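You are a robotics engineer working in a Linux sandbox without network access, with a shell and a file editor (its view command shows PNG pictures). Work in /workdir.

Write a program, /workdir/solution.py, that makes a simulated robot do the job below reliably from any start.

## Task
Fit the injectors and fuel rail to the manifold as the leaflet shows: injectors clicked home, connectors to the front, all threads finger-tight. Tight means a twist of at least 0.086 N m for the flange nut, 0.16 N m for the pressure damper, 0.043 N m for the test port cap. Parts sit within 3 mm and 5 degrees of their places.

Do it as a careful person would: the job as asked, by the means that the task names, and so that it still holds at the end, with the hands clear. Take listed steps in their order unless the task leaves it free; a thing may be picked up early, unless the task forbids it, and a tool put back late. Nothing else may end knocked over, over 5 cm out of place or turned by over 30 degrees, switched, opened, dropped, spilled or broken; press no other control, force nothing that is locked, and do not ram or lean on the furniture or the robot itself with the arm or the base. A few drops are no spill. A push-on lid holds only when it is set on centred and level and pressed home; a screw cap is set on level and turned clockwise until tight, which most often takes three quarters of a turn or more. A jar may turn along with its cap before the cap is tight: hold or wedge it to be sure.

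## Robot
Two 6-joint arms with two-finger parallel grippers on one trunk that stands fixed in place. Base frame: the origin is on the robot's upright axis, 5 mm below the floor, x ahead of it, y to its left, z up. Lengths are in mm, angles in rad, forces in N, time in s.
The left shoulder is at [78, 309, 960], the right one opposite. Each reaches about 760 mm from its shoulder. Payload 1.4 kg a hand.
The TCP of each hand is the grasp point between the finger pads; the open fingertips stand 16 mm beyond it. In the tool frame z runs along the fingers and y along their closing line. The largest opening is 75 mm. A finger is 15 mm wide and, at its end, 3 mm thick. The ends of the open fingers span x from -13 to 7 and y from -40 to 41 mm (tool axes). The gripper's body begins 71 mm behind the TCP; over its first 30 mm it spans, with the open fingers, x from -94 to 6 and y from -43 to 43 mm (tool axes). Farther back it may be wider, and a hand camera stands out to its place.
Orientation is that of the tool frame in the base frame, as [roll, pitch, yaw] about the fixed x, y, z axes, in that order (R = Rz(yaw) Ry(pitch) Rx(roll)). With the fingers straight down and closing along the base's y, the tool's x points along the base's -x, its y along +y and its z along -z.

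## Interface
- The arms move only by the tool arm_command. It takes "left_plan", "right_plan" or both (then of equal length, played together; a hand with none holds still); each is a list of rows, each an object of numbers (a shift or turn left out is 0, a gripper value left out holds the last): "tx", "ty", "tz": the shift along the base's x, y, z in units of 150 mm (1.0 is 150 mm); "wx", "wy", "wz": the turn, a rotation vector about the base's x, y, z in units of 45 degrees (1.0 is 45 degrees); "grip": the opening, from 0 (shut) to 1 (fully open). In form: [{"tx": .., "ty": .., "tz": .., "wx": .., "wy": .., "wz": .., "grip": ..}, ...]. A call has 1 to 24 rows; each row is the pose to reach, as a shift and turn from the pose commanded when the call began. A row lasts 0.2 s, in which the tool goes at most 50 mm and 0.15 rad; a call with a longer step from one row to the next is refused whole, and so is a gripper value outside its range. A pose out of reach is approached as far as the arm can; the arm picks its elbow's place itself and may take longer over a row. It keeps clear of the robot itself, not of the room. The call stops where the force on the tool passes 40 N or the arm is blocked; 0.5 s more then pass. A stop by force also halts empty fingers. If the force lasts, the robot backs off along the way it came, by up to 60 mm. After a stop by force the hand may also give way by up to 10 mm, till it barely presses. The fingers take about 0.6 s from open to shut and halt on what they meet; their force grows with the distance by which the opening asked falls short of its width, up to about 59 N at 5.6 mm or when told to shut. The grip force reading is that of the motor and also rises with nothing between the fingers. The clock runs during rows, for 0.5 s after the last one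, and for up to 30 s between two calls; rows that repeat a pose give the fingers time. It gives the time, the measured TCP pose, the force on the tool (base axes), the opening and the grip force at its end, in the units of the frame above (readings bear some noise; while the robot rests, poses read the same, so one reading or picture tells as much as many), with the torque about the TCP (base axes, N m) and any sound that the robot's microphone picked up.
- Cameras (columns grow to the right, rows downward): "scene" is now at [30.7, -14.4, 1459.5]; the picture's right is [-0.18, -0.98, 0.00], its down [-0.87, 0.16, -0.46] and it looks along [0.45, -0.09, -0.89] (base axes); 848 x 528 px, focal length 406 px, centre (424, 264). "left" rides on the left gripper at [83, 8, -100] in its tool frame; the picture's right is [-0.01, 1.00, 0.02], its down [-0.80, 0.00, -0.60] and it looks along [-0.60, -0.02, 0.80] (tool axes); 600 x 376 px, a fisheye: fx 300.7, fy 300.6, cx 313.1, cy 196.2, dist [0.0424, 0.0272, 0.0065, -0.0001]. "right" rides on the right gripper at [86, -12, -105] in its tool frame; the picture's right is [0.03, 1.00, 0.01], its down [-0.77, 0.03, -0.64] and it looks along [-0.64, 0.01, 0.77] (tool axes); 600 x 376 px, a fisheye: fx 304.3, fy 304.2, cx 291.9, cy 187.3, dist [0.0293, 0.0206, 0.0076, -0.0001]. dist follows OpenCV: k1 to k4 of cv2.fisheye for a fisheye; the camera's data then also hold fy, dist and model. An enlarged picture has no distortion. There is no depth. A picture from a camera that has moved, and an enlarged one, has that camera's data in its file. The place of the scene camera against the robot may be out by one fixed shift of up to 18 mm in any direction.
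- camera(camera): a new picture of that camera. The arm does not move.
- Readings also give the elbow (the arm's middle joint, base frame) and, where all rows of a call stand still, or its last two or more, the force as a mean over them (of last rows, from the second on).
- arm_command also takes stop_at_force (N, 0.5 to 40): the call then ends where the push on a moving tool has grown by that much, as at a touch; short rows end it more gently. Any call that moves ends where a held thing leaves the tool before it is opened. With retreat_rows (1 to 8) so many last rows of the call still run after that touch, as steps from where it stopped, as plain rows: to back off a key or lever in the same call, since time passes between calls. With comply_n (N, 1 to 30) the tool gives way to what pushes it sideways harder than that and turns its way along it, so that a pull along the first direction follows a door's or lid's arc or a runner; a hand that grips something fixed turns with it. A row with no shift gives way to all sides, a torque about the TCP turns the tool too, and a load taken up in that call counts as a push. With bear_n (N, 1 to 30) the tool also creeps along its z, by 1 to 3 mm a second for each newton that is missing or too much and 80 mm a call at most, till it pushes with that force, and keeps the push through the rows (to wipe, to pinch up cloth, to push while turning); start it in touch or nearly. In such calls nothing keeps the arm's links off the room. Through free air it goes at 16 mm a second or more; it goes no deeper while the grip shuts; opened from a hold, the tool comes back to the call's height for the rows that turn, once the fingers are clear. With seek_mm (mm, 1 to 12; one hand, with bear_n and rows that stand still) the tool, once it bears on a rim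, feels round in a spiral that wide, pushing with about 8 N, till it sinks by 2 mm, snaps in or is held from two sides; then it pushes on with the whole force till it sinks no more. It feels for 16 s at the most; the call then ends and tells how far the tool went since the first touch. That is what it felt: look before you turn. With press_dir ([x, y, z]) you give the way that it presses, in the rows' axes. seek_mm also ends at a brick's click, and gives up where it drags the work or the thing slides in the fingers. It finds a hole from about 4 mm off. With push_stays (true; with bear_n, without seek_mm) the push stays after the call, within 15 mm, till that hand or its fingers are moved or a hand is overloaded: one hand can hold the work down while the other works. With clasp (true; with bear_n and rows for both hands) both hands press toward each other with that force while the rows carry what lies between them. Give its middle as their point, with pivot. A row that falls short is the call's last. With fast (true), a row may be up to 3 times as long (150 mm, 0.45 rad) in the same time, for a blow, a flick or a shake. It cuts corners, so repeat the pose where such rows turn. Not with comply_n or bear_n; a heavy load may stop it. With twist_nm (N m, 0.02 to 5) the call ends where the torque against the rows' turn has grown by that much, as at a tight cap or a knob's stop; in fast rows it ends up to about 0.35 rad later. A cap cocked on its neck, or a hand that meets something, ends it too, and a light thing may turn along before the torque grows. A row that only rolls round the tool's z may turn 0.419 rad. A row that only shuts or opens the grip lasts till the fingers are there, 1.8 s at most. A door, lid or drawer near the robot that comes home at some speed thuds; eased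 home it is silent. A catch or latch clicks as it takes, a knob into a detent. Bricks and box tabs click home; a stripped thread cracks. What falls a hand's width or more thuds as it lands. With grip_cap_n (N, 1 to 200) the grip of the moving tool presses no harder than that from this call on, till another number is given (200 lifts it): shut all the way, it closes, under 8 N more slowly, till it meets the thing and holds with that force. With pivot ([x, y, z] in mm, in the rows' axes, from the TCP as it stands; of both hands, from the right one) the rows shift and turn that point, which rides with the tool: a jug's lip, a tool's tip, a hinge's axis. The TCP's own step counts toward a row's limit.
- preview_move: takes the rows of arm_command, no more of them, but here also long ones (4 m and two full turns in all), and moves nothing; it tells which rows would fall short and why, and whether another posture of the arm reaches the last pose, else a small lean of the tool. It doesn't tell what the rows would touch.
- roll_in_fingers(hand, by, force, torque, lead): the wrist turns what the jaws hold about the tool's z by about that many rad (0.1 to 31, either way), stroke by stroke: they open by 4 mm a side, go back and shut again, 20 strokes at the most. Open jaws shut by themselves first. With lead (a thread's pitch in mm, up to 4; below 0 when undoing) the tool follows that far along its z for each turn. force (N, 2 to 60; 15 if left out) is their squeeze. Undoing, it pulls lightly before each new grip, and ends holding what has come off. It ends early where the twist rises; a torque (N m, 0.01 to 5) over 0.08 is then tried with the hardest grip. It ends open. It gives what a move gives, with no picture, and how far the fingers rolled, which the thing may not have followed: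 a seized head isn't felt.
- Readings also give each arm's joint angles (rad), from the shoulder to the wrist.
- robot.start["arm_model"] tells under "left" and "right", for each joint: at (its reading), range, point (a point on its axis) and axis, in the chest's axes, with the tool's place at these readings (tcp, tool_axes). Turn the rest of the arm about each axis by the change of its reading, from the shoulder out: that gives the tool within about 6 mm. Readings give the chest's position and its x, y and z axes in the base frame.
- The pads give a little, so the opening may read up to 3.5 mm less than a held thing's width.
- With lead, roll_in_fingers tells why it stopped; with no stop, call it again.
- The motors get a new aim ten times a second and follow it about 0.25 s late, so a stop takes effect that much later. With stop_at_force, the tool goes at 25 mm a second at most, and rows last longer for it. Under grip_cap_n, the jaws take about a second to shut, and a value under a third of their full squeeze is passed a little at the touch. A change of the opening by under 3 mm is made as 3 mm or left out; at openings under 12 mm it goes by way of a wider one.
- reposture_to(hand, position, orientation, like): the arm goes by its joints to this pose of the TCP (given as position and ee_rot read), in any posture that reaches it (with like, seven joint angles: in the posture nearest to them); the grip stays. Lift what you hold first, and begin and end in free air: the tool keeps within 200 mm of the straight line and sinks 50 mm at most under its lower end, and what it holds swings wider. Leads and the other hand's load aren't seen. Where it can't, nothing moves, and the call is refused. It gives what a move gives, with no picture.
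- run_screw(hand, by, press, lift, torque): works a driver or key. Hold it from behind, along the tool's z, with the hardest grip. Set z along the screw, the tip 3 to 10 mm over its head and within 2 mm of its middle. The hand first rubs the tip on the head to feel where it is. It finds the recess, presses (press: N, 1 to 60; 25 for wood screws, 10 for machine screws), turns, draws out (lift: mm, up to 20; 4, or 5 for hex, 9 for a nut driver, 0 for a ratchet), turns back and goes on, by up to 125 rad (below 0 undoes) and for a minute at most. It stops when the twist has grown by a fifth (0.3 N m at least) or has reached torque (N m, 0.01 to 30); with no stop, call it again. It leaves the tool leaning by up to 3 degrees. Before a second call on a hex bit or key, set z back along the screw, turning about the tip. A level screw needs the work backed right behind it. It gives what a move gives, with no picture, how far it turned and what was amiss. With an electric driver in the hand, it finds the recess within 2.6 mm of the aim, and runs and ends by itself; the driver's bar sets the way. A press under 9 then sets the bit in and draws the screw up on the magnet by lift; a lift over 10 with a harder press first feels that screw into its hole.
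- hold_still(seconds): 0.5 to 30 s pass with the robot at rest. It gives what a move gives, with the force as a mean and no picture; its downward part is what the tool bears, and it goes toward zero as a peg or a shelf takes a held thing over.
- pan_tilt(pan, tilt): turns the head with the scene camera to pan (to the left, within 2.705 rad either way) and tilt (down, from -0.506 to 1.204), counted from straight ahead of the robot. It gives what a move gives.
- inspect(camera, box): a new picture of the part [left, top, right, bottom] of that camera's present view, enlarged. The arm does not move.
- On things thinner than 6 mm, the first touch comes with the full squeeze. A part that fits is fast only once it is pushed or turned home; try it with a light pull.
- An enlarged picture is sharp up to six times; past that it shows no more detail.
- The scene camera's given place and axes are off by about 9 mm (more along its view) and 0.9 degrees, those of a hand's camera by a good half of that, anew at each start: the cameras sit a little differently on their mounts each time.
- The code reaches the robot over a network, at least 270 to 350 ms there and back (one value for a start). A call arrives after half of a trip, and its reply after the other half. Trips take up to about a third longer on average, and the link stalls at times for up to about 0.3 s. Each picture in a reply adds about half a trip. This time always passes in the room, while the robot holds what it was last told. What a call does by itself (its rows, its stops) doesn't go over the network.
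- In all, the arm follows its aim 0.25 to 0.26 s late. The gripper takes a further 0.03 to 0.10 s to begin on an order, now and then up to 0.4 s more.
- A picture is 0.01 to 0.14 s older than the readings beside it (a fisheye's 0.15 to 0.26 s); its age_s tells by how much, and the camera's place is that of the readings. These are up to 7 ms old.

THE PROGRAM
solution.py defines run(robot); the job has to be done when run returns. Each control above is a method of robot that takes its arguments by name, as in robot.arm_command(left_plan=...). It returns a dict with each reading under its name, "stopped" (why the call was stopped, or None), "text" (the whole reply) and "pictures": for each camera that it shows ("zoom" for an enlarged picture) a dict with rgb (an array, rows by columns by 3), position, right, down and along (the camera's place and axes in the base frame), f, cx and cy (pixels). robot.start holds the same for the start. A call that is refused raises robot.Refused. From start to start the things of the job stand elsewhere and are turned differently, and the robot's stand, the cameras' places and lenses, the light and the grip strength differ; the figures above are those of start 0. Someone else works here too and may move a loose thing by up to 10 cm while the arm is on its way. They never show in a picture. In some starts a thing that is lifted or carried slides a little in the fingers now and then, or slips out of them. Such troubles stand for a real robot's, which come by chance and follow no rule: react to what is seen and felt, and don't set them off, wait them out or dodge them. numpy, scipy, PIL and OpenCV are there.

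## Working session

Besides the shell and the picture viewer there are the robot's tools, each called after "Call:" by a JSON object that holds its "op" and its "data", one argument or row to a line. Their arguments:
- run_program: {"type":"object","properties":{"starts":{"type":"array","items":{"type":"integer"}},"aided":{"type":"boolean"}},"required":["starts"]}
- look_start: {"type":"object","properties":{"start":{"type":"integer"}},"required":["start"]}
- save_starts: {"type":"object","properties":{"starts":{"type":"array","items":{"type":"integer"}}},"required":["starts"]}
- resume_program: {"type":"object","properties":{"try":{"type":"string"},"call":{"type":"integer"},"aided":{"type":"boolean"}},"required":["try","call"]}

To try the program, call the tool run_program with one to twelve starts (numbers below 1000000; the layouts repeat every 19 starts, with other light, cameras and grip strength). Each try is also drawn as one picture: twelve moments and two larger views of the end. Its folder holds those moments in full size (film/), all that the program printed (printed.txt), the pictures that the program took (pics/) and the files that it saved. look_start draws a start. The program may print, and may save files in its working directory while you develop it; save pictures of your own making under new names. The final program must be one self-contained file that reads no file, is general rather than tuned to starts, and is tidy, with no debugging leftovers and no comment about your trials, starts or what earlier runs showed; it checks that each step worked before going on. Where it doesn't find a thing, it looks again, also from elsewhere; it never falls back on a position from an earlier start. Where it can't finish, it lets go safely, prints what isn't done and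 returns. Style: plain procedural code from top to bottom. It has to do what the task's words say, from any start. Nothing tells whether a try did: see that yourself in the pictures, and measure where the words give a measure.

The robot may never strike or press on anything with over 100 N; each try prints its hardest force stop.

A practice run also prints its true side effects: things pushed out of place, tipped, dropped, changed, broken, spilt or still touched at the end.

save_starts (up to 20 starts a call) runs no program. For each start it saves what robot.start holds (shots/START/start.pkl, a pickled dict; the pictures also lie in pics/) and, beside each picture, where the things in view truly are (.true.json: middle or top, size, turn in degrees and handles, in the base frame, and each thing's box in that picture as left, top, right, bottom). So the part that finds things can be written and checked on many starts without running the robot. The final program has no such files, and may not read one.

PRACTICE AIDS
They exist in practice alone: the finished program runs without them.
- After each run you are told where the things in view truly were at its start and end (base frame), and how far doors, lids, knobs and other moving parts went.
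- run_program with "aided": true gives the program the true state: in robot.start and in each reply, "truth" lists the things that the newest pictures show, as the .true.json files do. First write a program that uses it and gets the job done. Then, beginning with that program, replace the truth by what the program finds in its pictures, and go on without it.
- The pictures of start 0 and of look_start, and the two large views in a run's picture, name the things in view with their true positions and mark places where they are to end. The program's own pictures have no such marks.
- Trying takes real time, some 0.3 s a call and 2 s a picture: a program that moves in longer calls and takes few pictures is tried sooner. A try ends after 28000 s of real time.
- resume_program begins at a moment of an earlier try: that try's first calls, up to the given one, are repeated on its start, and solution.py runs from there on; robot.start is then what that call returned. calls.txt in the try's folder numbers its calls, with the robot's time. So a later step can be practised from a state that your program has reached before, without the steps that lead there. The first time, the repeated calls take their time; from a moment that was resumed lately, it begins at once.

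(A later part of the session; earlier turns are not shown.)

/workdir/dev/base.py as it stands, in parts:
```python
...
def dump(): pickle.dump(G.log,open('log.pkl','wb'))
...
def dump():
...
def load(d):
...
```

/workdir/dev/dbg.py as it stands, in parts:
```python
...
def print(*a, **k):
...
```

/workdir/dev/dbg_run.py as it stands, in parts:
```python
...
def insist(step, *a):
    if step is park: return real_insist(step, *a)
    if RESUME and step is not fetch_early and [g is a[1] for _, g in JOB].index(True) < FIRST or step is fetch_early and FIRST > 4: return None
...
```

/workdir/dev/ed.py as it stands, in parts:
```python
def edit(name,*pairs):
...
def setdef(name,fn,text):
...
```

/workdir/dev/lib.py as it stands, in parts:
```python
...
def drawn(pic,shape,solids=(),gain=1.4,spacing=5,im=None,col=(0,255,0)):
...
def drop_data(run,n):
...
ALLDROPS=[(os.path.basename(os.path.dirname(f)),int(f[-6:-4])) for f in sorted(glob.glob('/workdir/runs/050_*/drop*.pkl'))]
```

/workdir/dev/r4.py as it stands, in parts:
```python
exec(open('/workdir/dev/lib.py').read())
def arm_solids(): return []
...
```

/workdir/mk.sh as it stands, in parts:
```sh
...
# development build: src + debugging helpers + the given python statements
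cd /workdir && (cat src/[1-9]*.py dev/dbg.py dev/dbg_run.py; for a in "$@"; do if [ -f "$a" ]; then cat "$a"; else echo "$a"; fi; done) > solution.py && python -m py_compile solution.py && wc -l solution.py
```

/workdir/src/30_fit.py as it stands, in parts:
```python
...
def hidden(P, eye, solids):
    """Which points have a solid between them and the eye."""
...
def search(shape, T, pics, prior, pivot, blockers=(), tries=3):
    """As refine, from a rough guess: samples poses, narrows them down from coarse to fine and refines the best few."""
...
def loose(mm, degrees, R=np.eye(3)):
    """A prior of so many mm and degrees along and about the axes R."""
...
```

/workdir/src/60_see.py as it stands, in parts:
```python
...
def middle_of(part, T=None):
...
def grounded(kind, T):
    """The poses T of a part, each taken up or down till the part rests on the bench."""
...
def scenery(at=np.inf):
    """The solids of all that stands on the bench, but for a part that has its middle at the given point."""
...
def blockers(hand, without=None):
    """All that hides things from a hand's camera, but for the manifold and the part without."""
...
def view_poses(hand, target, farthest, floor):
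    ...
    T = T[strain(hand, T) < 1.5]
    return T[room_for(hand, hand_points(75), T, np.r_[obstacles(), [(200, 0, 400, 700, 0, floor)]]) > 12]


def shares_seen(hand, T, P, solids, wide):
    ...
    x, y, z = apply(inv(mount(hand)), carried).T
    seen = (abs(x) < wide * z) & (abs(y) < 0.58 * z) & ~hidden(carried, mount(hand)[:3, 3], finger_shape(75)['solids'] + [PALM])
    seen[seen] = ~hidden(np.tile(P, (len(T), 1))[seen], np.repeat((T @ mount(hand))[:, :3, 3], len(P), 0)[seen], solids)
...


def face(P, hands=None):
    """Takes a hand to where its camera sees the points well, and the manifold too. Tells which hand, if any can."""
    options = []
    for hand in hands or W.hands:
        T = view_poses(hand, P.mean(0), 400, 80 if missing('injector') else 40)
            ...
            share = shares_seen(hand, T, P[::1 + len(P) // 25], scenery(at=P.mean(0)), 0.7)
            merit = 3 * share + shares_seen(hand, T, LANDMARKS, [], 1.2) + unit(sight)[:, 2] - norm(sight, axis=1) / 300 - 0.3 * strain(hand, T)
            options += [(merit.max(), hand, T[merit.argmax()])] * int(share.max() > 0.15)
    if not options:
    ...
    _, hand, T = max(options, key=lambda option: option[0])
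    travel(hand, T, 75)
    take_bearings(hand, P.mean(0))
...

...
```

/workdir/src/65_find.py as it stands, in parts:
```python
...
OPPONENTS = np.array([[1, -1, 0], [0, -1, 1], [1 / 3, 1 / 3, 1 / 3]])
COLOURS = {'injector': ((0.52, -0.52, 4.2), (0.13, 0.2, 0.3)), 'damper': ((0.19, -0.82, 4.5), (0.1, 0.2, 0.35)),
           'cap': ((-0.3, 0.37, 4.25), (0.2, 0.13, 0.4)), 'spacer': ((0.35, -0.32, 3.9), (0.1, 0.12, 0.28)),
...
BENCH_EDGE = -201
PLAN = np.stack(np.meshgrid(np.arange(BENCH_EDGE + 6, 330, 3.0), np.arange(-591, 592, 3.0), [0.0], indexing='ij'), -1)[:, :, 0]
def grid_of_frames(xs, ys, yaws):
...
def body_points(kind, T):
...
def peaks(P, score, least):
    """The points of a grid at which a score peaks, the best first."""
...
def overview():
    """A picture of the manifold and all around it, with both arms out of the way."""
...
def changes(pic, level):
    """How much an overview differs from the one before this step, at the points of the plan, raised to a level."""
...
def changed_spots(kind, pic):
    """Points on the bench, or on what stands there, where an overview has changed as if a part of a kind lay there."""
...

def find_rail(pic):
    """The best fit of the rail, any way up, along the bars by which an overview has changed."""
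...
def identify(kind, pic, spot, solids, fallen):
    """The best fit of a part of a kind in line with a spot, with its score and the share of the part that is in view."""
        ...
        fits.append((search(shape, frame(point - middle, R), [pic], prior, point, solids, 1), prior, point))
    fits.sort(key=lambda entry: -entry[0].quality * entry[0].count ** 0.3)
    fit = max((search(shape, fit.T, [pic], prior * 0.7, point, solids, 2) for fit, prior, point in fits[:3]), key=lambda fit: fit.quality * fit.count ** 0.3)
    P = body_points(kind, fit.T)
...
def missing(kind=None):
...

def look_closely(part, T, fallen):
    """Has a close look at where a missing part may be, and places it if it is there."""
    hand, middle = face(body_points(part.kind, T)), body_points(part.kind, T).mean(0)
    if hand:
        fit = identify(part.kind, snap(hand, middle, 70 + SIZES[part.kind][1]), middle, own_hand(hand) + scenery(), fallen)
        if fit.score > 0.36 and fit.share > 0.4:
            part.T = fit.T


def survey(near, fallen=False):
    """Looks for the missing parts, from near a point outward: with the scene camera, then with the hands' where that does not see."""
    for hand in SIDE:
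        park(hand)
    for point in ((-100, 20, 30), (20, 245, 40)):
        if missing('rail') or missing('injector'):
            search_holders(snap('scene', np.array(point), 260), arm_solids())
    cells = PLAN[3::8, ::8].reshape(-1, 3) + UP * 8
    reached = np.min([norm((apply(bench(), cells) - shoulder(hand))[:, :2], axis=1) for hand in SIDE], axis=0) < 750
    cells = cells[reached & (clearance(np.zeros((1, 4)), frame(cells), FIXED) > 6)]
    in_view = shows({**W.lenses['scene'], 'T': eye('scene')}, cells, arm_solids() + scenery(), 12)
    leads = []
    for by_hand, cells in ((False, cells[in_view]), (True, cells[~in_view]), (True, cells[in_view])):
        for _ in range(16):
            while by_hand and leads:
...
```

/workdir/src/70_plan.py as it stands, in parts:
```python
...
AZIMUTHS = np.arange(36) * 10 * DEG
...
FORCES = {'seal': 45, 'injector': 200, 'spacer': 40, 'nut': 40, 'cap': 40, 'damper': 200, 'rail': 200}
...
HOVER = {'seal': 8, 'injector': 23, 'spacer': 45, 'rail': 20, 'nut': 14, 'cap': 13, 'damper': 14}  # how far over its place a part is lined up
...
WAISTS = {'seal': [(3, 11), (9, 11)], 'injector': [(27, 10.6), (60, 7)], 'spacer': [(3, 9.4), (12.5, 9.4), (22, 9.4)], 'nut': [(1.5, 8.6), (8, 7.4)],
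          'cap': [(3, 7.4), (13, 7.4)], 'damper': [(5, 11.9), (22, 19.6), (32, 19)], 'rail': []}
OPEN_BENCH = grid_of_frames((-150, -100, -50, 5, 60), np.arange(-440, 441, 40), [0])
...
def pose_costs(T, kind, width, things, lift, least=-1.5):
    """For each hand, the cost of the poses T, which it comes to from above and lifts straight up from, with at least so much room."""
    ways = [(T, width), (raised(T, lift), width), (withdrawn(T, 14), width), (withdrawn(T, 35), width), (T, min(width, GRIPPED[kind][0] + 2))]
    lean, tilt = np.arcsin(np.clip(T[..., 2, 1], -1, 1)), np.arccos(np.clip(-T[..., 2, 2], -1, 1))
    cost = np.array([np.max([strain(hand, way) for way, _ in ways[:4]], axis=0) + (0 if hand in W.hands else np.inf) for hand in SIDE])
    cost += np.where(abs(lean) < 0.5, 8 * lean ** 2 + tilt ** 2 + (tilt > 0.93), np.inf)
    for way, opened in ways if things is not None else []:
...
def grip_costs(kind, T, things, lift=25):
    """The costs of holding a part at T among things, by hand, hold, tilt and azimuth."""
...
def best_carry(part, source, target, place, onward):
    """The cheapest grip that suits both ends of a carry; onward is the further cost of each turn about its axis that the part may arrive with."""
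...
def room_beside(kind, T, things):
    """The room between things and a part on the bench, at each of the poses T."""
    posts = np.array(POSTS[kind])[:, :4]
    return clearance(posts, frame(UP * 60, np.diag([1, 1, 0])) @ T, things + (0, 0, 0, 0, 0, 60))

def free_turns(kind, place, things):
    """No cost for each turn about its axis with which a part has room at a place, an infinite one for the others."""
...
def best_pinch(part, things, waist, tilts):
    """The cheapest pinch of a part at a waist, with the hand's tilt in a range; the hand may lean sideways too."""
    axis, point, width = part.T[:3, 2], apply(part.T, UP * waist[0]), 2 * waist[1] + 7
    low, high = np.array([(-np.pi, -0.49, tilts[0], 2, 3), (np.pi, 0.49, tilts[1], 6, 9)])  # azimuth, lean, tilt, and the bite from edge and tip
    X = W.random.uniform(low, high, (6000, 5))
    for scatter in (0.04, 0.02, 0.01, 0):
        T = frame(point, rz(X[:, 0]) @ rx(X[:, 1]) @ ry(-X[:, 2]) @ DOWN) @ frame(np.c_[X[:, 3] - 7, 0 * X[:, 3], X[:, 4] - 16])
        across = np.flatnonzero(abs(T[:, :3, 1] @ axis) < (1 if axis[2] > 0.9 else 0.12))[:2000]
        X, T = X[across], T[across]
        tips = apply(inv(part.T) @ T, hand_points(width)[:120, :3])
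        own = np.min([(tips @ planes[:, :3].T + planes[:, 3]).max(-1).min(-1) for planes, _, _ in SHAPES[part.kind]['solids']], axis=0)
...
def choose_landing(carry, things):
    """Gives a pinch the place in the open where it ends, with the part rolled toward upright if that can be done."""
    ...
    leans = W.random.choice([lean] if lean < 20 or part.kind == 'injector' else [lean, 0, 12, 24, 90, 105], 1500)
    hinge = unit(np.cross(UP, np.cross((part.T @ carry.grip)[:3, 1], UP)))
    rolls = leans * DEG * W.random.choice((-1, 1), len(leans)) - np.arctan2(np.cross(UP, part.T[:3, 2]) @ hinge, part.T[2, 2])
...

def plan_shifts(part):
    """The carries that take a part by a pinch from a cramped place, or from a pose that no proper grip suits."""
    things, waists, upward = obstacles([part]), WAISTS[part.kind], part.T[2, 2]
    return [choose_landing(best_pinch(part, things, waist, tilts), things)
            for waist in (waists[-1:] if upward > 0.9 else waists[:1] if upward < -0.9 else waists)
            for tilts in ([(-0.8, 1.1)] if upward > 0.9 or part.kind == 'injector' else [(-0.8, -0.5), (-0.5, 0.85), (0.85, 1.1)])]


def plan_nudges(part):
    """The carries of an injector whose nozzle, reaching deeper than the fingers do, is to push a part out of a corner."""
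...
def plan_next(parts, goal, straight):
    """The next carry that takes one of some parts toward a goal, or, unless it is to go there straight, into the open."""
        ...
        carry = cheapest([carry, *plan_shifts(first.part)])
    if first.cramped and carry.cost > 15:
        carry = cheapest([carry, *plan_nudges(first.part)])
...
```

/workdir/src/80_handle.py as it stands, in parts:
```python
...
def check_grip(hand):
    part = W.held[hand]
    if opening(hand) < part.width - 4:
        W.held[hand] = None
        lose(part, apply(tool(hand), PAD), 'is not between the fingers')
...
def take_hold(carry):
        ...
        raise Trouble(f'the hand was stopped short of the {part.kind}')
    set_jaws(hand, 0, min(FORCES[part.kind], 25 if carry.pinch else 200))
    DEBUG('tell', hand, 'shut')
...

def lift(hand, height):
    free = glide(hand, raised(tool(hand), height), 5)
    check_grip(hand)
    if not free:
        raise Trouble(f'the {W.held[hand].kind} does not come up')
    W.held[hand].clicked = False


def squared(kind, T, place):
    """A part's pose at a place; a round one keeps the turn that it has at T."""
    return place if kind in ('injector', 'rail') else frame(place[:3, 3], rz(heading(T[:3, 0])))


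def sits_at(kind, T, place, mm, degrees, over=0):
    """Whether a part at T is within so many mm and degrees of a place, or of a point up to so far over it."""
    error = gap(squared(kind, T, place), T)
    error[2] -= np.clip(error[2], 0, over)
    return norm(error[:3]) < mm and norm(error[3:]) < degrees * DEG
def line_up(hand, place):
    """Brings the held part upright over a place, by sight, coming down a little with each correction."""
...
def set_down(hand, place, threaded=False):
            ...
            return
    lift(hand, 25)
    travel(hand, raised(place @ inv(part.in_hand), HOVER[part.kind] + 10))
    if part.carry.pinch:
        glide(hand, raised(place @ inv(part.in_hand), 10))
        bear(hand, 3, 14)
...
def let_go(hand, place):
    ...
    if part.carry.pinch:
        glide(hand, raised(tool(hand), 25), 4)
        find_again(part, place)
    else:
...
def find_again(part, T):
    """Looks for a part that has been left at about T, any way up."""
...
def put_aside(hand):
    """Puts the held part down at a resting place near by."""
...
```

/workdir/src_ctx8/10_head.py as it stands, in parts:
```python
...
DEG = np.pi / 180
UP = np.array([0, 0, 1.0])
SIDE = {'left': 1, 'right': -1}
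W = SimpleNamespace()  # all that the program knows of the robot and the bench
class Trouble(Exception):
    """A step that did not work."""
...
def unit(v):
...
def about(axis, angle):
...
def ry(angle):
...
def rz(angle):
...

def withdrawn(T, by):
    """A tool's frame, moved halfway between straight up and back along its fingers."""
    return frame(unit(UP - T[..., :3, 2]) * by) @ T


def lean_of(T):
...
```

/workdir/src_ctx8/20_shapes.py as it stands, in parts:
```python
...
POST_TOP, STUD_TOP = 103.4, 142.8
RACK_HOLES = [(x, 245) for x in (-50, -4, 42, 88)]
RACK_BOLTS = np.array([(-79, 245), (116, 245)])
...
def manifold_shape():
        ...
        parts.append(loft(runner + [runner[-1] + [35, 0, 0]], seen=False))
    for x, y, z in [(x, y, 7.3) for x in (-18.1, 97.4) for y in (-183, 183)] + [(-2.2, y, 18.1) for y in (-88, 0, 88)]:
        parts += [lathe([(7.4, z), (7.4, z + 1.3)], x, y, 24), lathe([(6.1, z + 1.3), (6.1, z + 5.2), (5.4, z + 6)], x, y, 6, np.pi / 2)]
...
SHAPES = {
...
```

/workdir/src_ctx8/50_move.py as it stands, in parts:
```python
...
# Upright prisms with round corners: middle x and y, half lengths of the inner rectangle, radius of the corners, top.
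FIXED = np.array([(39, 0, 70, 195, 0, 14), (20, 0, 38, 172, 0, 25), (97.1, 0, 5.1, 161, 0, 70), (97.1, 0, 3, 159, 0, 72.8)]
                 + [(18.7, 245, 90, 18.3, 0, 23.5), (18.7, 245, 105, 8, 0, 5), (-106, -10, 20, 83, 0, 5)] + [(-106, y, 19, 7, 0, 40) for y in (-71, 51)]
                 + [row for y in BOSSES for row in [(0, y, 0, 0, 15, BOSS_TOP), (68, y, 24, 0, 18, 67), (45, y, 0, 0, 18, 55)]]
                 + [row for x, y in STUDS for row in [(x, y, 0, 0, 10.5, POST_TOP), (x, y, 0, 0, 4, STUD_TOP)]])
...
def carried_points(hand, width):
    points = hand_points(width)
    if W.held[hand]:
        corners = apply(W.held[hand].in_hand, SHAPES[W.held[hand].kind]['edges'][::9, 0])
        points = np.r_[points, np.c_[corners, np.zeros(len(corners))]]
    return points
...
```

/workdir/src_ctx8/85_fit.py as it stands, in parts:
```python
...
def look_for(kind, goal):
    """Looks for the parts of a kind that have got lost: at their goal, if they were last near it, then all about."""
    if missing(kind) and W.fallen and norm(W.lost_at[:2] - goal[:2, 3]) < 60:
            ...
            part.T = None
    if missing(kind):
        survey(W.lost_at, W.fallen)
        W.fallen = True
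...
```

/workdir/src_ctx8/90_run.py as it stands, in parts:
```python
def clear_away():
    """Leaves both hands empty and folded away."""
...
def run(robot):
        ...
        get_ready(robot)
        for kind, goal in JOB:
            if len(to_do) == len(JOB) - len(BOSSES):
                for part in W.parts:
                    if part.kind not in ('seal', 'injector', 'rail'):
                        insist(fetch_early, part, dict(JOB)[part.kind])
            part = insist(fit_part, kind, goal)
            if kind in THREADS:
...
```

```bash
cd /workdir && cat > dev/r2.py <<'E'
exec(open('/workdir/dev/lib.py').read())
def arm_solids(): return []
def DEBUG(*a): pass
ims=[];res={}
for run,n in ALLDROPS[int(sys.argv[1])::2]:
    d=drop_data(run,n); W.before=d['before']; kind=d['kind']
    if kind=='rail' or not d['true']: continue
    sp=np.array([s for s in changed_spots(kind,d['after'])]).reshape(-1,3)
    p,t=d['true'][0]; out=f"{run[9:]}/{n} {kind} n={len(sp)} true {p.round().astype(int)} tilt {t.get('tilt')}"
    if len(sp):
        k=norm(sp-p,axis=1).argmin(); out+=f" rank {k} err {(sp[k]-p).round().astype(int)}"
        for pic,own in d['pics'] if norm(sp[k]-p)<45 else []:
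            t0=time.time(); fit=identify(kind,pic,sp[k],own+scenery(),True)
            c=apply(fit.T,(8 if kind=='injector' else 0,0,SIZES[kind][1]/2)); out+=f" | s {fit.score:.2f} sh {fit.share:.1f} {(c-p).round().astype(int)} {lean_of(fit.T):.0f} {time.time()-t0:.0f}s"
            im=drawn(pic,moved(SHAPES[kind],fit.T),spacing=2); cv2.putText(im,f'{run[9:]}/{n}',(5,25),0,.8,(0,255,255),2); cv2.imwrite(f'/tmp/p_{run[9:]}_{n}_{len(ims)}.jpg',im); ims.append(im)
            if fit.score>res.get((run,n),(0,))[0]: res[run,n]=fit.score,fit.T
    if d['pics'] or (abs(p[1])<300 and p[2]>0 and (not len(sp) or norm(sp[k]-p)>8)): print(out.replace('  ',' '))
pickle.dump(res,open(f'/workdir/data/perched{sys.argv[1]}.pkl','wb'))
E
rm -f /tmp/p_*; (OMP_NUM_THREADS=1 python dev/r2.py 0 > /tmp/a0 & OMP_NUM_THREADS=1 python dev/r2.py 1 > /tmp/a1; wait); sort /tmp/a0 /tmp/a1
```

```text
100/1 injector n=2 true [ 39 119 65] tilt 98 rank 1 err [ 23 -6 -40]
100/2 spacer n=2 true [ 205 -234  13] tilt 0 rank 0 err [-7 3 -4]
100/7 nut n=2 true [  8 -209  6] tilt 0 rank 1 err [-8 8 -1]
101/1 injector n=2 true [37 1 28] tilt 90 rank 0 err [-12 -1 -1] | s 0.38 sh 0.9 [-1 -1 0] 90 8s | s 0.43 sh 0.8 [-1 1 -4] 93 7s
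101/2 spacer n=2 true [ 96 -11 86] tilt 0 rank 0 err [-4 1 -5] | s 0.72 sh 1.0 [ 0 -1 1] 1 1s | s 0.71 sh 1.0 [-1 -2 2] 0 1s
101/3 damper n=1 true [ 170 -139  18] tilt 178 rank 0 err [-14 19  1]
101/5 cap n=1 true [83 80 15] tilt 90 rank 0 err [ 76 -65 -8]
102/1 injector n=4 true [-58 -99 10] tilt 90 rank 1 err [-8 21 1]
102/4 cap n=2 true [ -8 116 142] tilt 1 rank 1 err [-2 1 -2] | s 0.55 sh 1.0 [ 1 0 -1] 2 1s | s 0.57 sh 1.0 [1 1 0] 1 1s
102/6 nut n=2 true [ 66 -176  13] tilt 0 rank 1 err [-10  0 -2] | s 0.51 sh 1.0 [-2 1 1] 0 1s | s 0.45 sh 1.0 [-2 1 3] 0 1s
103/1 injector n=1 true [ -3 -124  78] tilt 0 rank 0 err [-12  1 34] | s 0.14 sh 0.9 [-14 15 25] 4 7s
103/3 damper n=2 true [ 68 -219  19] tilt 96 rank 1 err [-17  3  0]
103/6 cap n=2 true [-142 -130  7] tilt 90 rank 0 err [-5 7 0]
103/7 nut n=2 true [ 23 -128  52] tilt 61 rank 1 err [-2 3 1] | s 0.44 sh 0.9 [0 0 0] 59 1s | s 0.53 sh 0.8 [-1 1 -1] 60 1s
104/1 injector n=2 true [27 16 36] tilt 90 rank 0 err [-7 3 -9] | s 0.53 sh 1.0 [ 0 0 -2] 90 7s | s 0.39 sh 1.0 [ 0 2 -3] 90 7s
104/2 spacer n=2 true [ 69 -80 18] tilt 90 rank 1 err [ 2 4 -2] | s 0.53 sh 0.9 [ 1 -3 -2] 89 1s | s 0.44 sh 1.0 [-2 0 -5] 90 1s
104/5 cap n=1 true [79 11 16] tilt 0 rank 0 err [ -7 -308  -9]
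105/1 injector n=2 true [130 214 13] tilt 90 rank 1 err [-7 -7 -2]
105/2 spacer n=1 true [ 78 -186  17] tilt 91 rank 0 err [-8 5 -2] | s 0.56 sh 1.0 [ 0 0 -1] 90 1s | s 0.57 sh 1.0 [ 0 0 -1] 90 1s
105/3 damper n=2 true [ -99 -258  18] tilt 178 rank 1 err [-15 15  1]
106/2 spacer n=1 true [ 138 -106  12] tilt 180 rank 0 err [ 21 -14 -3]
106/4 damper n=3 true [73 86 31] tilt 102 rank 0 err [ 4 -2 9]
95/1 injector n=2 true [ -84 -114  10] tilt 90 rank 1 err [ 15 -24  1]
95/3 damper n=2 true [ -90 -230  19] tilt 178 rank 1 err [-12 20  0]
95/4 cap n=1 true [-118 120  8] tilt 180 rank 0 err [-6 -2 19]
96/1 injector n=2 true [143 213  9] tilt 90 rank 1 err [-20 -9  2]
97/1 injector n=3 true [41 12 28] tilt 90 rank 0 err [ 7 -4 0] | s 0.39 sh 1.0 [ 4 -1 -4] 88 7s | s 0.38 sh 1.0 [ 4 -1 -3] 88 7s
97/2 spacer n=5 true [ 12 -224  12] tilt 0 rank 0 err [-6 5 -3]
97/3 damper n=2 true [-137 -208  18] tilt 178 rank 1 err [-16 19  1]
97/4 damper n=2 true [ 95 -235  19] tilt 95 rank 0 err [-17  7  0]
97/8 nut n=1 true [ 11 -78 24] tilt 0 rank 0 err [-2 4 -1] | s 0.60 sh 1.0 [0 0 0] 1 1s | s 0.54 sh 1.0 [-1 0 1] 2 1s
98/1 injector n=3 true [ 40 214 11] tilt 77 rank 0 err [-10 -4  0]
98/2 spacer n=1 true [101 -93 86] tilt 0 rank 0 err [ 67 -12 -77]
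98/4 damper n=3 true [ 28 -59 72] tilt 112 rank 2 err [-6 -6 -8] | s 0.76 sh 0.7 [ 3 2 -2] 112 2s | s 0.69 sh 0.9 [ 2 1 -1] 112 2s
98/5 cap n=2 true [-80 -40  9] tilt 103 rank 0 err [-16  2 23]
99/2 spacer n=1 true [ 58 -223  9] tilt 90 rank 0 err [-10 13  0]
99/6 cap n=2 true [ 1 158 27] tilt 180 rank 0 err [-5 -4 -2] | s 0.65 sh 1.0 [2 0 0] 180 1s | s 0.62 sh 1.0 [3 1 2] 180 1s
99/7 nut n=0 true [ 79 -91 15] tilt 103
```

```bash
cd /workdir && python - <<'E'
exec(open('/workdir/dev/ed.py').read())
setdef('src/10_head.py','withdrawn','''
def withdrawn(T, by):
    """A tool's frame, moved in the plane between its fingers, halfway between up and back along them."""
    return frame(unit(UP - T[..., :3, 2] - T[..., 2:3, 1] * T[..., :3, 1]) * by) @ T
''')
setdef('src/10_head.py','backed','')
edit('src/20_shapes.py',"RACK_HOLES = [","BOLTS = [(x, y, 7.3) for x in (-18.1, 97.4) for y in (-183, 183)] + [(-2.2, y, 18.1) for y in (-88, 0, 88)]\nRACK_HOLES = [",
 "for x, y, z in [(x, y, 7.3) for x in (-18.1, 97.4) for y in (-183, 183)] + [(-2.2, y, 18.1) for y in (-88, 0, 88)]:","for x, y, z in BOLTS:")
edit('src/50_move.py',"(39, 0, 70, 195, 0, 14), (20, 0, 38, 172, 0, 25),","(39, 0, 70, 195, 0, 8), (20, 0, 26, 160, 12, 19),",
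 "                 + [row for y in BOSSES","                 + [(x, y, 0, 0, 6.5, z + 6) for x, y, z in BOLTS]\n                 + [row for y in BOSSES",
 "points = np.r_[points, np.c_[corners, np.zeros(len(corners))]]","posts = np.array(POSTS[part.kind])\n        points = np.r_[points, np.c_[corners, np.zeros(len(corners))], np.c_[apply(part.in_hand, posts[:, :3]), posts[:, 3:].min(1)]]",
 "    points = hand_points(width)\n    if W.held[hand]:\n        corners = apply(W.held[hand].in_hand, SHAPES[W.held[hand].kind]","    points, part = hand_points(width), W.held[hand]\n    if part:\n        corners = apply(part.in_hand, SHAPES[part.kind]")
edit('src/60_see.py',"room_for(hand, hand_points(75), T,","room_for(hand, carried_points(hand, 75), T,",
 "    seen = (abs(x) < wide * z) & (abs(y) < 0.58 * z) & ~hidden(carried, mount(hand)[:3, 3], finger_shape(75)['solids'] + [PALM])",
 "    part = W.held[hand]\n    own = join(finger_shape(opening(hand)), moved(SHAPES[part.kind], part.in_hand)) if part else finger_shape(75)\n    seen = (abs(x) < wide * z) & (abs(y) < 0.58 * z) & ~hidden(carried, mount(hand)[:3, 3], own['solids'] + [PALM])",
 "    for hand in hands or W.hands:","    for hand in hands or [hand for hand in SIDE if W.held[hand]] or W.hands:",
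 "    travel(hand, T, 75)","    travel(hand, T, None if W.held[hand] else 75)")
setdef('src/65_find.py','look_closely','''
def look_closely(part, T, fallen):
    """Has a close look at where a missing part may be, and places it if it is there."""
    hand, middle = face(body_points(part.kind, T)), body_points(part.kind, T).mean(0)
    if hand and part.kind == 'rail':
        fit = fit_rail(snap(hand), [(*apply(T, UP * 24.5), heading(T[:3, 1]) - np.pi / 2)], own_hand(hand) + scenery())
        part.T = fit.T if fit.quality > 0.4 else None
    elif hand:
        fit = identify(part.kind, snap(hand, middle, 70 + SIZES[part.kind][1]), middle, blockers(hand) + scenery(), fallen)
        part.T = fit.T if fit.score > (0.36 if part.kind == 'injector' or not fallen else 0.43) and fit.share > 0.4 else None


def search_changes(part):
    """Looks for a lost part wherever the bench has changed since this step began."""
    pic = overview()
    if part.kind == 'rail':
        leads = [fit_rail(pic, changed_bars(pic), arm_solids() + scenery()).T] * 2
    else:
        leads = [frame(spot - UP * SIZES[part.kind][1] / 2) for spot in changed_spots(part.kind, pic)]
    for T in leads:
        if part.T is None:
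            look_closely(part, T, True)
''')
setdef('src/65_find.py','find_rail','''
def changed_bars(pic):
    """The middles and yaws of those bars, as long as the rail, along which an overview has changed the most."""
    changed, yaws = np.sqrt(changes(pic, 25)), np.arange(-90, 90, 2) * DEG
    offsets = np.stack(np.meshgrid(*[np.arange(-210, 211, 3)] * 2, [0], indexing='ij'), -1)[:, :, 0]
    scores = []
    for yaw in yaws:
        across, along, _ = np.moveaxis(abs(offsets @ rz(yaw)), -1, 0)
        scores.append(cv2.filter2D(changed, -1, np.exp(-(across / 12) ** 2) * (1.0 * (along < 165) - 0.5 * (along < 210))))
    bars = peaks(np.dstack([PLAN + UP * 25, yaws[np.argmax(scores, axis=0)]]), np.max(scores, axis=0), -1)[:3]
    return np.r_[bars, bars + (0, 0, 0, np.pi)]


def fit_rail(pic, bars, solids):
    """The best fit of the rail, rolled any way, along one of some bars."""
    fits = []
    for *middle, yaw in bars:
        prior = loose((6, 12, 8), (2.5, 10, 1.5), rz(yaw))
        for R in rz(yaw) @ ry(np.arange(12) * np.pi / 6):
            fits.append((search(SHAPES['rail'], frame(middle - R @ UP * 24.5, R), [pic], prior, np.array(middle), solids, 1), prior))
    fits.sort(key=lambda entry: -merit(entry[0]))
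    return max((search(SHAPES['rail'], fit.T, [pic], prior * 0.7, apply(fit.T, UP * 24.5), solids) for fit, prior in fits[:4]), key=merit)


def merit(fit):
    return fit.quality * fit.count ** 0.3
''')
edit('src/65_find.py',"fits.sort(key=lambda entry: -entry[0].quality * entry[0].count ** 0.3)","fits.sort(key=lambda entry: -merit(entry[0]))","key=lambda fit: fit.quality * fit.count ** 0.3)","key=merit)")
edit('src/60_see.py',"merit = 3 * share","worth = 3 * share","(merit.max(), hand, T[merit.argmax()])","(worth.max(), hand, T[worth.argmax()])")
edit('src/70_plan.py',"'rail': []}","'rail': [(24.5, 11)]}","np.where(abs(lean) < 0.5, 8","np.where(abs(lean) < (1.3 if kind == 'rail' else 0.5), 8",
"""    low, high = np.array([(-np.pi, -0.49, tilts[0], 2, 3), (np.pi, 0.49, tilts[1], 6, 9)])  # azimuth, lean, tilt, and the bite from edge and tip
""","""    lean = 0.9 if part.kind == 'rail' else 0.49
    low, high = np.array([(-np.pi, -lean, tilts[0], 2, 3), (np.pi, lean, tilts[1], 6, 9)])  # azimuth, lean, tilt, and the bite from edge and tip
""",
"""        across = np.flatnonzero(abs(T[:, :3, 1] @ axis) < (1 if axis[2] > 0.9 else 0.12))[:2000]
""","""        closing = abs(T[:, :3, 1] @ part.T[:3, :3])
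        across = np.flatnonzero(closing[:, ::2].max(1) > 0.995 if part.kind == 'rail' else closing[:, 2] < (1 if part.T[2, 2] > 0.9 else 0.12))[:2000]
""","    axis, point, width = part.T[:3, 2], apply(","    point, width = apply(","hand_points(width)[:120, :3]","hand_points(width)[:330 if part.kind == 'rail' else 120, :3]",
"    hinge = unit(np.cross(UP, np.cross((part.T @ carry.grip)[:3, 1], UP)))","    hinge = unit((part.T if part.kind == 'rail' else part.T @ carry.grip)[:3, 1] * (1, 1, 0))",
"    return clearance(posts, frame(UP * 60, np.diag([1, 1, 0])) @ T, things + (0, 0, 0, 0, 0, 60))",
"    inward = apply(T, posts[:, :3])[..., 0].min(-1) - BENCH_EDGE - 10\n    return np.minimum(inward, clearance(posts, frame(UP * 60, np.diag([1, 1, 0])) @ T, things + (0, 0, 0, 0, 0, 60)))",
'"""The room between things and a part on the bench, at each of the poses T."""','"""The room that things and the edge leave a part on the bench, at each of the poses T."""')
setdef('src/70_plan.py','plan_shifts','''
def plan_shifts(part):
    """The carries that take a part by a pinch from a cramped place, or from a pose that no proper grip suits."""
    things, waists, upward = obstacles([part]), WAISTS[part.kind], part.T[2, 2]
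    ranges = [(-0.8, 1.1)] if upward > 0.9 or part.kind == 'injector' else [(-0.8, -0.5), (-0.5, 0.85), (0.85, 1.1)]
    return [choose_landing(best_pinch(part, things, waist, tilts), things)
            for waist in (waists[-1:] if upward > 0.9 else waists[:1] if upward < -0.9 else waists)
            for tilts in ([(-0.3, 0.1), (0, 0.3), (0.2, 0.6)] if part.kind == 'rail' else ranges)]
''')
setdef('src/70_plan.py','plan_nudges','''
def way_out(part):
    """The point, straight across the bench from a cramped part, that is the least trouble to push it to and take it from."""
    things, best = obstacles([part]), (np.inf, part.T[:3, 3])
    poses = frame(np.arange(20, 201, 20)[:, None, None] * WAYS) @ part.T
    for T in poses[np.logical_and.accumulate(room_beside(part.kind, poses, things) > -1)]:
        far = norm(T[:3, 3] - part.T[:3, 3]) / 40
        if far + grip_costs(part.kind, T, None).min() < best[0]:
            best = min(best, (far + grip_costs(part.kind, T, things).min(), T[:3, 3]), key=lambda entry: entry[0])
    return best[1]


def pushes(part, end):
    """The poses at which an injector begins and ends each of the pushes that take a part toward a point, the straightest first."""
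    things, aim = obstacles([part]), WAYS @ unit(end - part.T[:3, 3])
    starts = frame(middle_of(part) * (1, 1, 0.85) - WAYS * (SIZES[part.kind][0] + 8))
    free = (clearance(np.array([(0, 0, 3, 5), (0, 0, 30, 13.0)]), starts, things) > 0) & (room_beside(part.kind, frame(25 * WAYS) @ part.T, things) > -3)
    return [(starts[k], frame(30 * WAYS[k]) @ starts[k]) for k in np.argsort(-aim) if free[k] and aim[k] > 0.5]


def plan_nudges(part):
    """The carries of an injector whose nozzle, reaching deeper than the fingers do, is to push a part out of a corner."""
    things, end = obstacles([part]), way_out(part)
    pushers = [other for other in W.parts if other.kind == 'injector' and other.T is not None and not other.home]
    for start, _ in pushes(part, end)[:3] if lean_of(part.T) < 20 else []:
        stages = [frame(share * (end - part.T[:3, 3])) @ start for share in (0, 0.5, 1)]
        target, turns = (np.max([costs('injector', T, things) for T in stages], axis=0) for costs in (grip_costs, free_turns))
        for pusher in pushers:
            carry = best_carry(pusher, grip_costs('injector', pusher.T, obstacles([pusher])), target, start, turns + 7)
            carry.nudged, carry.end = part, end
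            yield carry
''')
edit('src/70_plan.py',"first.cramped and carry.cost > 15","first.cramped and carry.cost > 11","TILTS = ","WAYS = rz(AZIMUTHS)[:, :, 0]\nTILTS = ")
setdef('src/80_handle.py','nudge','''
def next_push(carry):
    """The poses at which the held injector begins and ends its next push."""
    things, options = obstacles([carry.nudged]), np.reshape(pushes(carry.nudged, carry.end), (-1, 1, 2, 4, 4))
    poses = options @ frame(R=rz(AZIMUTHS))[:, None]
    cost = pose_costs(poses @ inv(carry.part.in_hand), 'injector', 14, things, 33, -3)[list(SIDE).index(carry.hand)].max(-1)
    cost += np.reshape([0.4 * k + free_turns('injector', start, things) + free_turns('injector', end, things) for k, (start, end) in enumerate(options[:, 0])], cost.shape)
    if not np.any(cost < np.inf):
        raise Trouble(f'the {carry.nudged.kind} cannot be pushed on')
    return poses[np.unravel_index(cost.argmin(), cost.shape)]


def nudge(carry):
    """Pushes a part out of its corner, bit by bit, with the held injector, and puts the injector back."""
    hand, pusher, part = carry.hand, carry.part, carry.nudged
    lift(hand, 25)
    for _ in range(12):
        start, end = next_push(carry)
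        travel(hand, raised(start @ inv(pusher.in_hand), 33))
        line_up(hand, start)
        if glide(hand, start @ inv(pusher.in_hand), 1):
            follow(hand, [joints_for(hand, (start + share * (end - start)) @ inv(pusher.in_hand)) for share in np.linspace(0, 1, 12)[1:]])
            DEBUG('tell', hand, 'nudged')
        lift(hand, 33)
        find_again(part, frame(0.8 * (end - start)[:3, 3]) @ part.T)
        if norm(middle_of(part)[:2] - carry.end[:2]) < 15 or abs(part.T[2, 2]) < 0.9:
            break
    put_aside(hand)
''')
setdef('src/80_handle.py','lift','''
def lift(hand, height):
    free = glide(hand, raised(tool(hand), height), 5)
    check_grip(hand)
    if not free:
        raise Trouble(f'the {W.held[hand].kind} does not come up')
    W.held[hand].clicked = False


def draw_clear(hand):
    """Takes the held part out sideways from under anything that overhangs it."""
    shifts = grid_of_frames(range(-40, 41, 8), range(-40, 41, 8), [0])
    room = room_for(hand, carried_points(hand, opening(hand)), shifts @ tool(hand), obstacles())
    shift = shifts[np.argmax(np.minimum(room, 3) - norm(shifts[:, :3, 3], axis=1) / 20)]
    if shift[:3, 3].any():
        glide(hand, shift @ tool(hand), 3)
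''')
edit('src/80_handle.py',"    lift(hand, 25)\n    travel(hand, raised(place @ inv(part.in_hand), HOVER","    lift(hand, 25)\n    if part.kind == 'rail':\n        draw_clear(hand)\n    travel(hand, raised(place @ inv(part.in_hand), HOVER",
"        glide(hand, raised(tool(hand), 25), 4)\n        find_again","        glide(hand, withdrawn(tool(hand), 30), 4)\n        find_again",
"min(FORCES[part.kind], 25 if carry.pinch else 200)","25 if carry.pinch and part.kind != 'rail' else FORCES[part.kind]")
edit('src/85_fit.py',"    if missing(kind):\n        survey(","    if missing(kind) and W.fallen:\n        search_changes(missing(kind)[0])\n    if missing(kind):\n        survey(",
"at their goal, if they were last near it, then all about.","at their goal if they were last near it, where the bench has changed, then all about.")
edit('src/90_run.py',"        for kind, goal in JOB:\n","        for kind, goal in JOB:\n            W.before = insist(overview)\n") if "for kind, goal in JOB" in open('src/90_run.py').read() else None
edit('dev/dbg_run.py',"if step is park: return","if step in (park, overview): return")
E
cat dev/q6.py | head -30; grep -n "backed" src/* dev/dbg*.py
```

```text
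exec(open('/workdir/dev/q3.py').read().split("if __name__")[0])
for n in map(int,sys.argv[1:]):
    setup(n); W.random=np.random.default_rng(0)
    for kind,goal in JOB:
        parts=[p for p in W.parts if p.kind==kind and not p.home]
        c=min([plan_carry(p,goal,goal_costs(kind,goal,obstacles(parts))) for p in parts],key=lambda o:o.cost); part=c.part; hand=c.hand
        if c.cost<np.inf:
            qp=inverse(hand, frame((130, 550 * SIDE[hand], 1030), rz(1.3 * SIDE[hand]) @ DOWN)); out=[]
            def go(q0,q1,w):
                t0=time.process_time()
                try: path=route(hand,q0,q1,carried_points(hand,w))
                except Trouble: out.append('FAIL'); return
                T=tool_at(hand,np.r_[[q0],path],W.x); r=room_for(hand,carried_points(hand,w),T,obstacles())
                out.append(f'{len(path)} rows {time.process_time()-t0:.2f}s room {r.min():.0f} step {rows_apart(T[:-1],T[1:]).max():.2f}'+(' z '+' '.join(f'{z:.0f}' for z in T[::3,2,3]) if W.held[hand] else ''))
            go(qp,joints_for(hand,withdrawn(part.T@c.grip,35)),c.width)
            q0=joints_for(hand,raised(part.T@c.grip,25)); part.T=None; part.in_hand=inv(c.grip); W.held[hand]=part
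            go(q0,joints_for(hand,raised(c.place@c.grip,HOVER[kind]+10)),GRIPPED[kind][0]+2); W.held[hand]=None
            print(n,kind,*out,sep=' | ')
        part.T=goal; part.home=True
```

```bash
cd /workdir && python - <<'E'
exec(open('/workdir/dev/ed.py').read())
edit('src/90_run.py',"            W.before = insist(overview)\n","","insist(fetch_early,","undertake(fetch_early,","insist(fit_part,","undertake(fit_part,",
"def clear_away():",'''def undertake(step, *arguments):
    """Insists on a step in which a part may get lost, with a picture of how things were before it."""
    W.before = insist(overview)
    return insist(step, *arguments)


def clear_away():''')
E
cat dev/q3.py | head -20
cat > dev/r5.py <<'E'
exec(open('/workdir/dev/lib.py').read())
R=pickle.load(open('/workdir/data/rails.pkl','rb'))
def roll(T): return round(np.degrees(np.arctan2(-T[2,0],T[2,2])))
cases=[(k,T) for k,T in R.items()]
cases+=[((104,8),grounded('rail',frame((-60,0,0),ry(164*DEG)))),((99,8),grounded('rail',frame((-165,0,0),ry(36*DEG)))),((106,9),grounded('rail',frame((-40,0,0),ry(-90*DEG)))),((98,9),grounded('rail',frame((-140,0,0),ry(-90*DEG))))]
for (s,n),T in cases[int(sys.argv[1])::2]:
    d=drop_data(f'050_start{s}',n); part=missing('rail')[0]; part.T=T; part.shunned=[]
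    print('==',s,T[:3,3].round(),roll(T))
    for _ in range(3):
        t0=time.time()
        try: c=plan_next([part],JOB[10][1],True)
        except Trouble as e: print(e); break
        print('    yaw',round(heading(c.place[:3,1])/DEG-90),'roll',roll(c.place),round(time.time()-t0),'s')
        if c.final: break
        r=roll(c.place); r2=0 if -28<r<22 else 36 if 0<r<100 else -90 if -135<r<0 else 164
        part.T=grounded('rail',c.place@frame(R=ry((r2-r)*DEG))) if c.pinch else c.place
E
(OMP_NUM_THREADS=1 python dev/r5.py 0 > /tmp/a0 2>&1 & OMP_NUM_THREADS=1 python dev/r5.py 1 > /tmp/a1 2>&1; wait); cat /tmp/a0 /tmp/a1 | sed -E 's/ +/ /g; s/\.[0-9]+([] ])/\1/g; s/real.*//'
```

```text
exec(open('/workdir/dev/lib.py').read())
def DEBUG(*a): pass
def setup(n): return restore(SimpleNamespace(start=None),f'/workdir/data/lay{n}.pkl')
def go(kind,goal,parts,straight=True):
    out=[kind[:3]]
    for k in range(5):
        try: c=plan_next(parts,goal,straight)
        except Trouble: part=parts[0]; out.append(f'FAIL{part.T[:2,3]}'); part.T=goal if straight else frame((-160,300,0)); break
        part=c.nudged or c.part; parts=[part]
        out.append(f"[{c.cost:.1f}]{c.hand[0]}{c.width:.0f}/{180-lean_of(c.part.T@c.grip):.0f}/{180-lean_of(c.place@c.grip):.0f}" + ('' if c.final else f"{'N' if c.nudged else '#' if c.pinch else '@'}{c.place[0,3]:.0f},{c.place[1,3]:.0f}")+(f'L{lean_of(c.place):.0f}' if c.pinch else ''))
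        if c.nudged: part.T=frame(c.push*0.93)@part.T; out.append(str(part.T[:2,3].round())); continue
        part.T=c.place if lean_of(c.place)>30 or not c.pinch else frame(c.place[:3,3]*(1,1,0))
        if c.final or not straight: break
    part.home=straight; print(' '.join(out),end=' | ',flush=True)
if __name__=='__main__':
  for n in map(int,sys.argv[1:]):
    setup(n); W.random=np.random.default_rng(0); print(n,end=': '); t0=time.time()
    print('src',[(p.kind[:3],round(c,1)) for p in W.parts for c in [float(grip_costs(p.kind,p.T,obstacles([p])).min())] if c>2.5])
    for k,(kind,goal) in enumerate(JOB):
        if k==4:
== 100 [-116. -12. 11.] 22
[919] PLAN rail [-116 -11 11] -> [ 0. 0. 99] left cost 1 width 36 tilts 27 16 az -90 -90 final 
 yaw 0 roll 0 1 s
== 102 [-52. -5. 4.] 3
[1154] PLAN rail [-52 -5 3] -> [ 59 -318 2] right cost 4 width 29 tilts 20 20 az -263 -3 SHIFT 
 yaw -96 roll 3 5 s
[1154] PLAN rail [ 59 -318 1] -> [ 0. 0. 99] right cost 0 width 36 tilts 15 16 az -6 90 final 
 yaw 0 roll 0 1 s
== 104 [-71. 2. 0.] 0
[1089] PLAN rail [-71 2. 0] -> [ 0. 0. 99] right cost 0 width 36 tilts 8 8 az -264 90 final 
 yaw 0 roll 0 1 s
== 106 [-65. -13. 0.] 0
[848] PLAN rail [-65 -12 0] -> [ 0. 0. 99] left cost 0 width 36 tilts 28 28 az -90 -90 final 
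 yaw 0 roll 0 1 s
== 98 [-60. -9. 1.] 1
[1067] PLAN rail [-60 -9 0] -> [ 0. 0. 99] left cost 1 width 36 tilts 28 28 az -92 -90 final 
 yaw 0 roll 0 1 s
== 104 [-60. 0. 46.] 164
[1089] PLAN rail [-60. 0. 46] -> [ 55 435 46] left cost 24 width 29 tilts 12 12 az -94 -44 SHIFT 
 yaw 50 roll 164 4 s
[1089] PLAN rail [ 55 435 46] -> [ 55 435 46] left cost 24 width 29 tilts 10 10 az -40 -40 SHIFT 
 yaw 50 roll 164 3 s
[1089] PLAN rail [ 55 435 46] -> [ 57 434. 46] left cost 24 width 29 tilts 17 17 az -41 -21 SHIFT 
 yaw 70 roll 164 3 s
== 106 [-40. 0. 11.] -90
[848] PLAN rail [-40. 0. 11.] -> [ 67 381 11. ] left cost 16 width 29 tilts 5 5 az -92 -22 SHIFT 
 yaw 70 roll -90 6 s
[848] PLAN rail [ 67 381 11. ] -> [ 16 420 11. ] left cost 15 width 29 tilts 0 0 az -18 -28 SHIFT 
 yaw 60 roll -90 6 s
[848] PLAN rail [ 16 420 11. ] -> [ 67 341 11. ] left cost 15 width 29 tilts 0 0 az -28 -18 SHIFT 
 yaw 70 roll -90 6 s
== 101 [-49. -4. 8.] 9
[1048] PLAN rail [-49 -3 7] -> [ 61 -396 7] right cost 7 width 29 tilts 23 23 az -260 -40 SHIFT 
 yaw -133 roll 9 5 s
[1048] PLAN rail [ 61 -396 6] -> [ 0. 0. 99] right cost 0 width 36 tilts 14 16 az -43 90 final 
 yaw 0 roll 0 1 s
== 103 [-60. -7. 6.] -36
[1239] PLAN rail [-60 -7 6] -> [ 0. 0. 99] right cost 4 width 36 tilts 39 16 az 90 90 final 
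 yaw 0 roll 0 1 s
== 105 [-23. -10. 23.] -107
[1026] PLAN rail [-23 -10 22 ] -> [ 16 420 11] left cost 16 width 29 tilts 18 8 az -95 -35 SHIFT 
 yaw 60 roll -90 6 s
[1026] PLAN rail [ 16 420 11] -> [ 12 381 11] left cost 15 width 29 tilts 0 0 az -27 -17 SHIFT 
 yaw 70 roll -90 4 s
[1026] PLAN rail [ 12 381 11] -> [ 26 447 11] left cost 15 width 29 tilts 0 0 az -21 -71 SHIFT 
 yaw 20 roll -90 5 s
== 96 [-39. 1. 10.] -90
[1029] PLAN rail [-39 1 10] -> [ 49 -460 11] right cost 16 width 29 tilts 6 6 az -261 -21 SHIFT 
 yaw -116 roll -90 6 s
[1029] PLAN rail [ 49 -460 11] -> [ 10 -302 11] right cost 15 width 29 tilts 0 0 az -22 18 SHIFT 
 yaw -76 roll -90 6 s
[1029] PLAN rail [ 10 -302 11] -> [ 10 -302 11] right cost 15 width 29 tilts 0 0 az 12 12 SHIFT 
 yaw -76 roll -90 6 s
== 99 [-55. -5. 0.] 0
[1165] PLAN rail [-54 -4 0] -> [ 59 319 0] left cost 2 width 29 tilts 20 20 az -98 -28 SHIFT 
 yaw 65 roll 0 6 s
[1165] PLAN rail [ 59 319 0] -> [ 0. 0. 99] left cost 0 width 36 tilts 8 8 az -25 -90 final 
 yaw 0 roll 0 1 s
== 99 [-165. 0. 6.] 36
[1165] PLAN rail [-165. 0. 6] -> [ 0. 0. 99] right cost 3 width 36 tilts 39 16 az 90 90 final 
 yaw 0 roll 0 1 s
== 98 [-140. 0. 11.] -90
[1067] PLAN rail [-140. 0. 11.] -> [ 5. -263 11. ] right cost 15 width 29 tilts 0 0 az 89 -1 SHIFT 
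 yaw -90 roll -90 9 s
[1067] PLAN rail [ 5. -263 11. ] -> [ 9 -342 11. ] right cost 15 width 29 tilts 0 0 az -5 5 SHIFT 
 yaw -80 roll -90 9 s
[1067] PLAN rail [ 9 -342 11. ] -> [ 19 -377 11. ] right cost 15 width 29 tilts 0 0 az 9 39 SHIFT 
 yaw -50 roll -90 9 s
```

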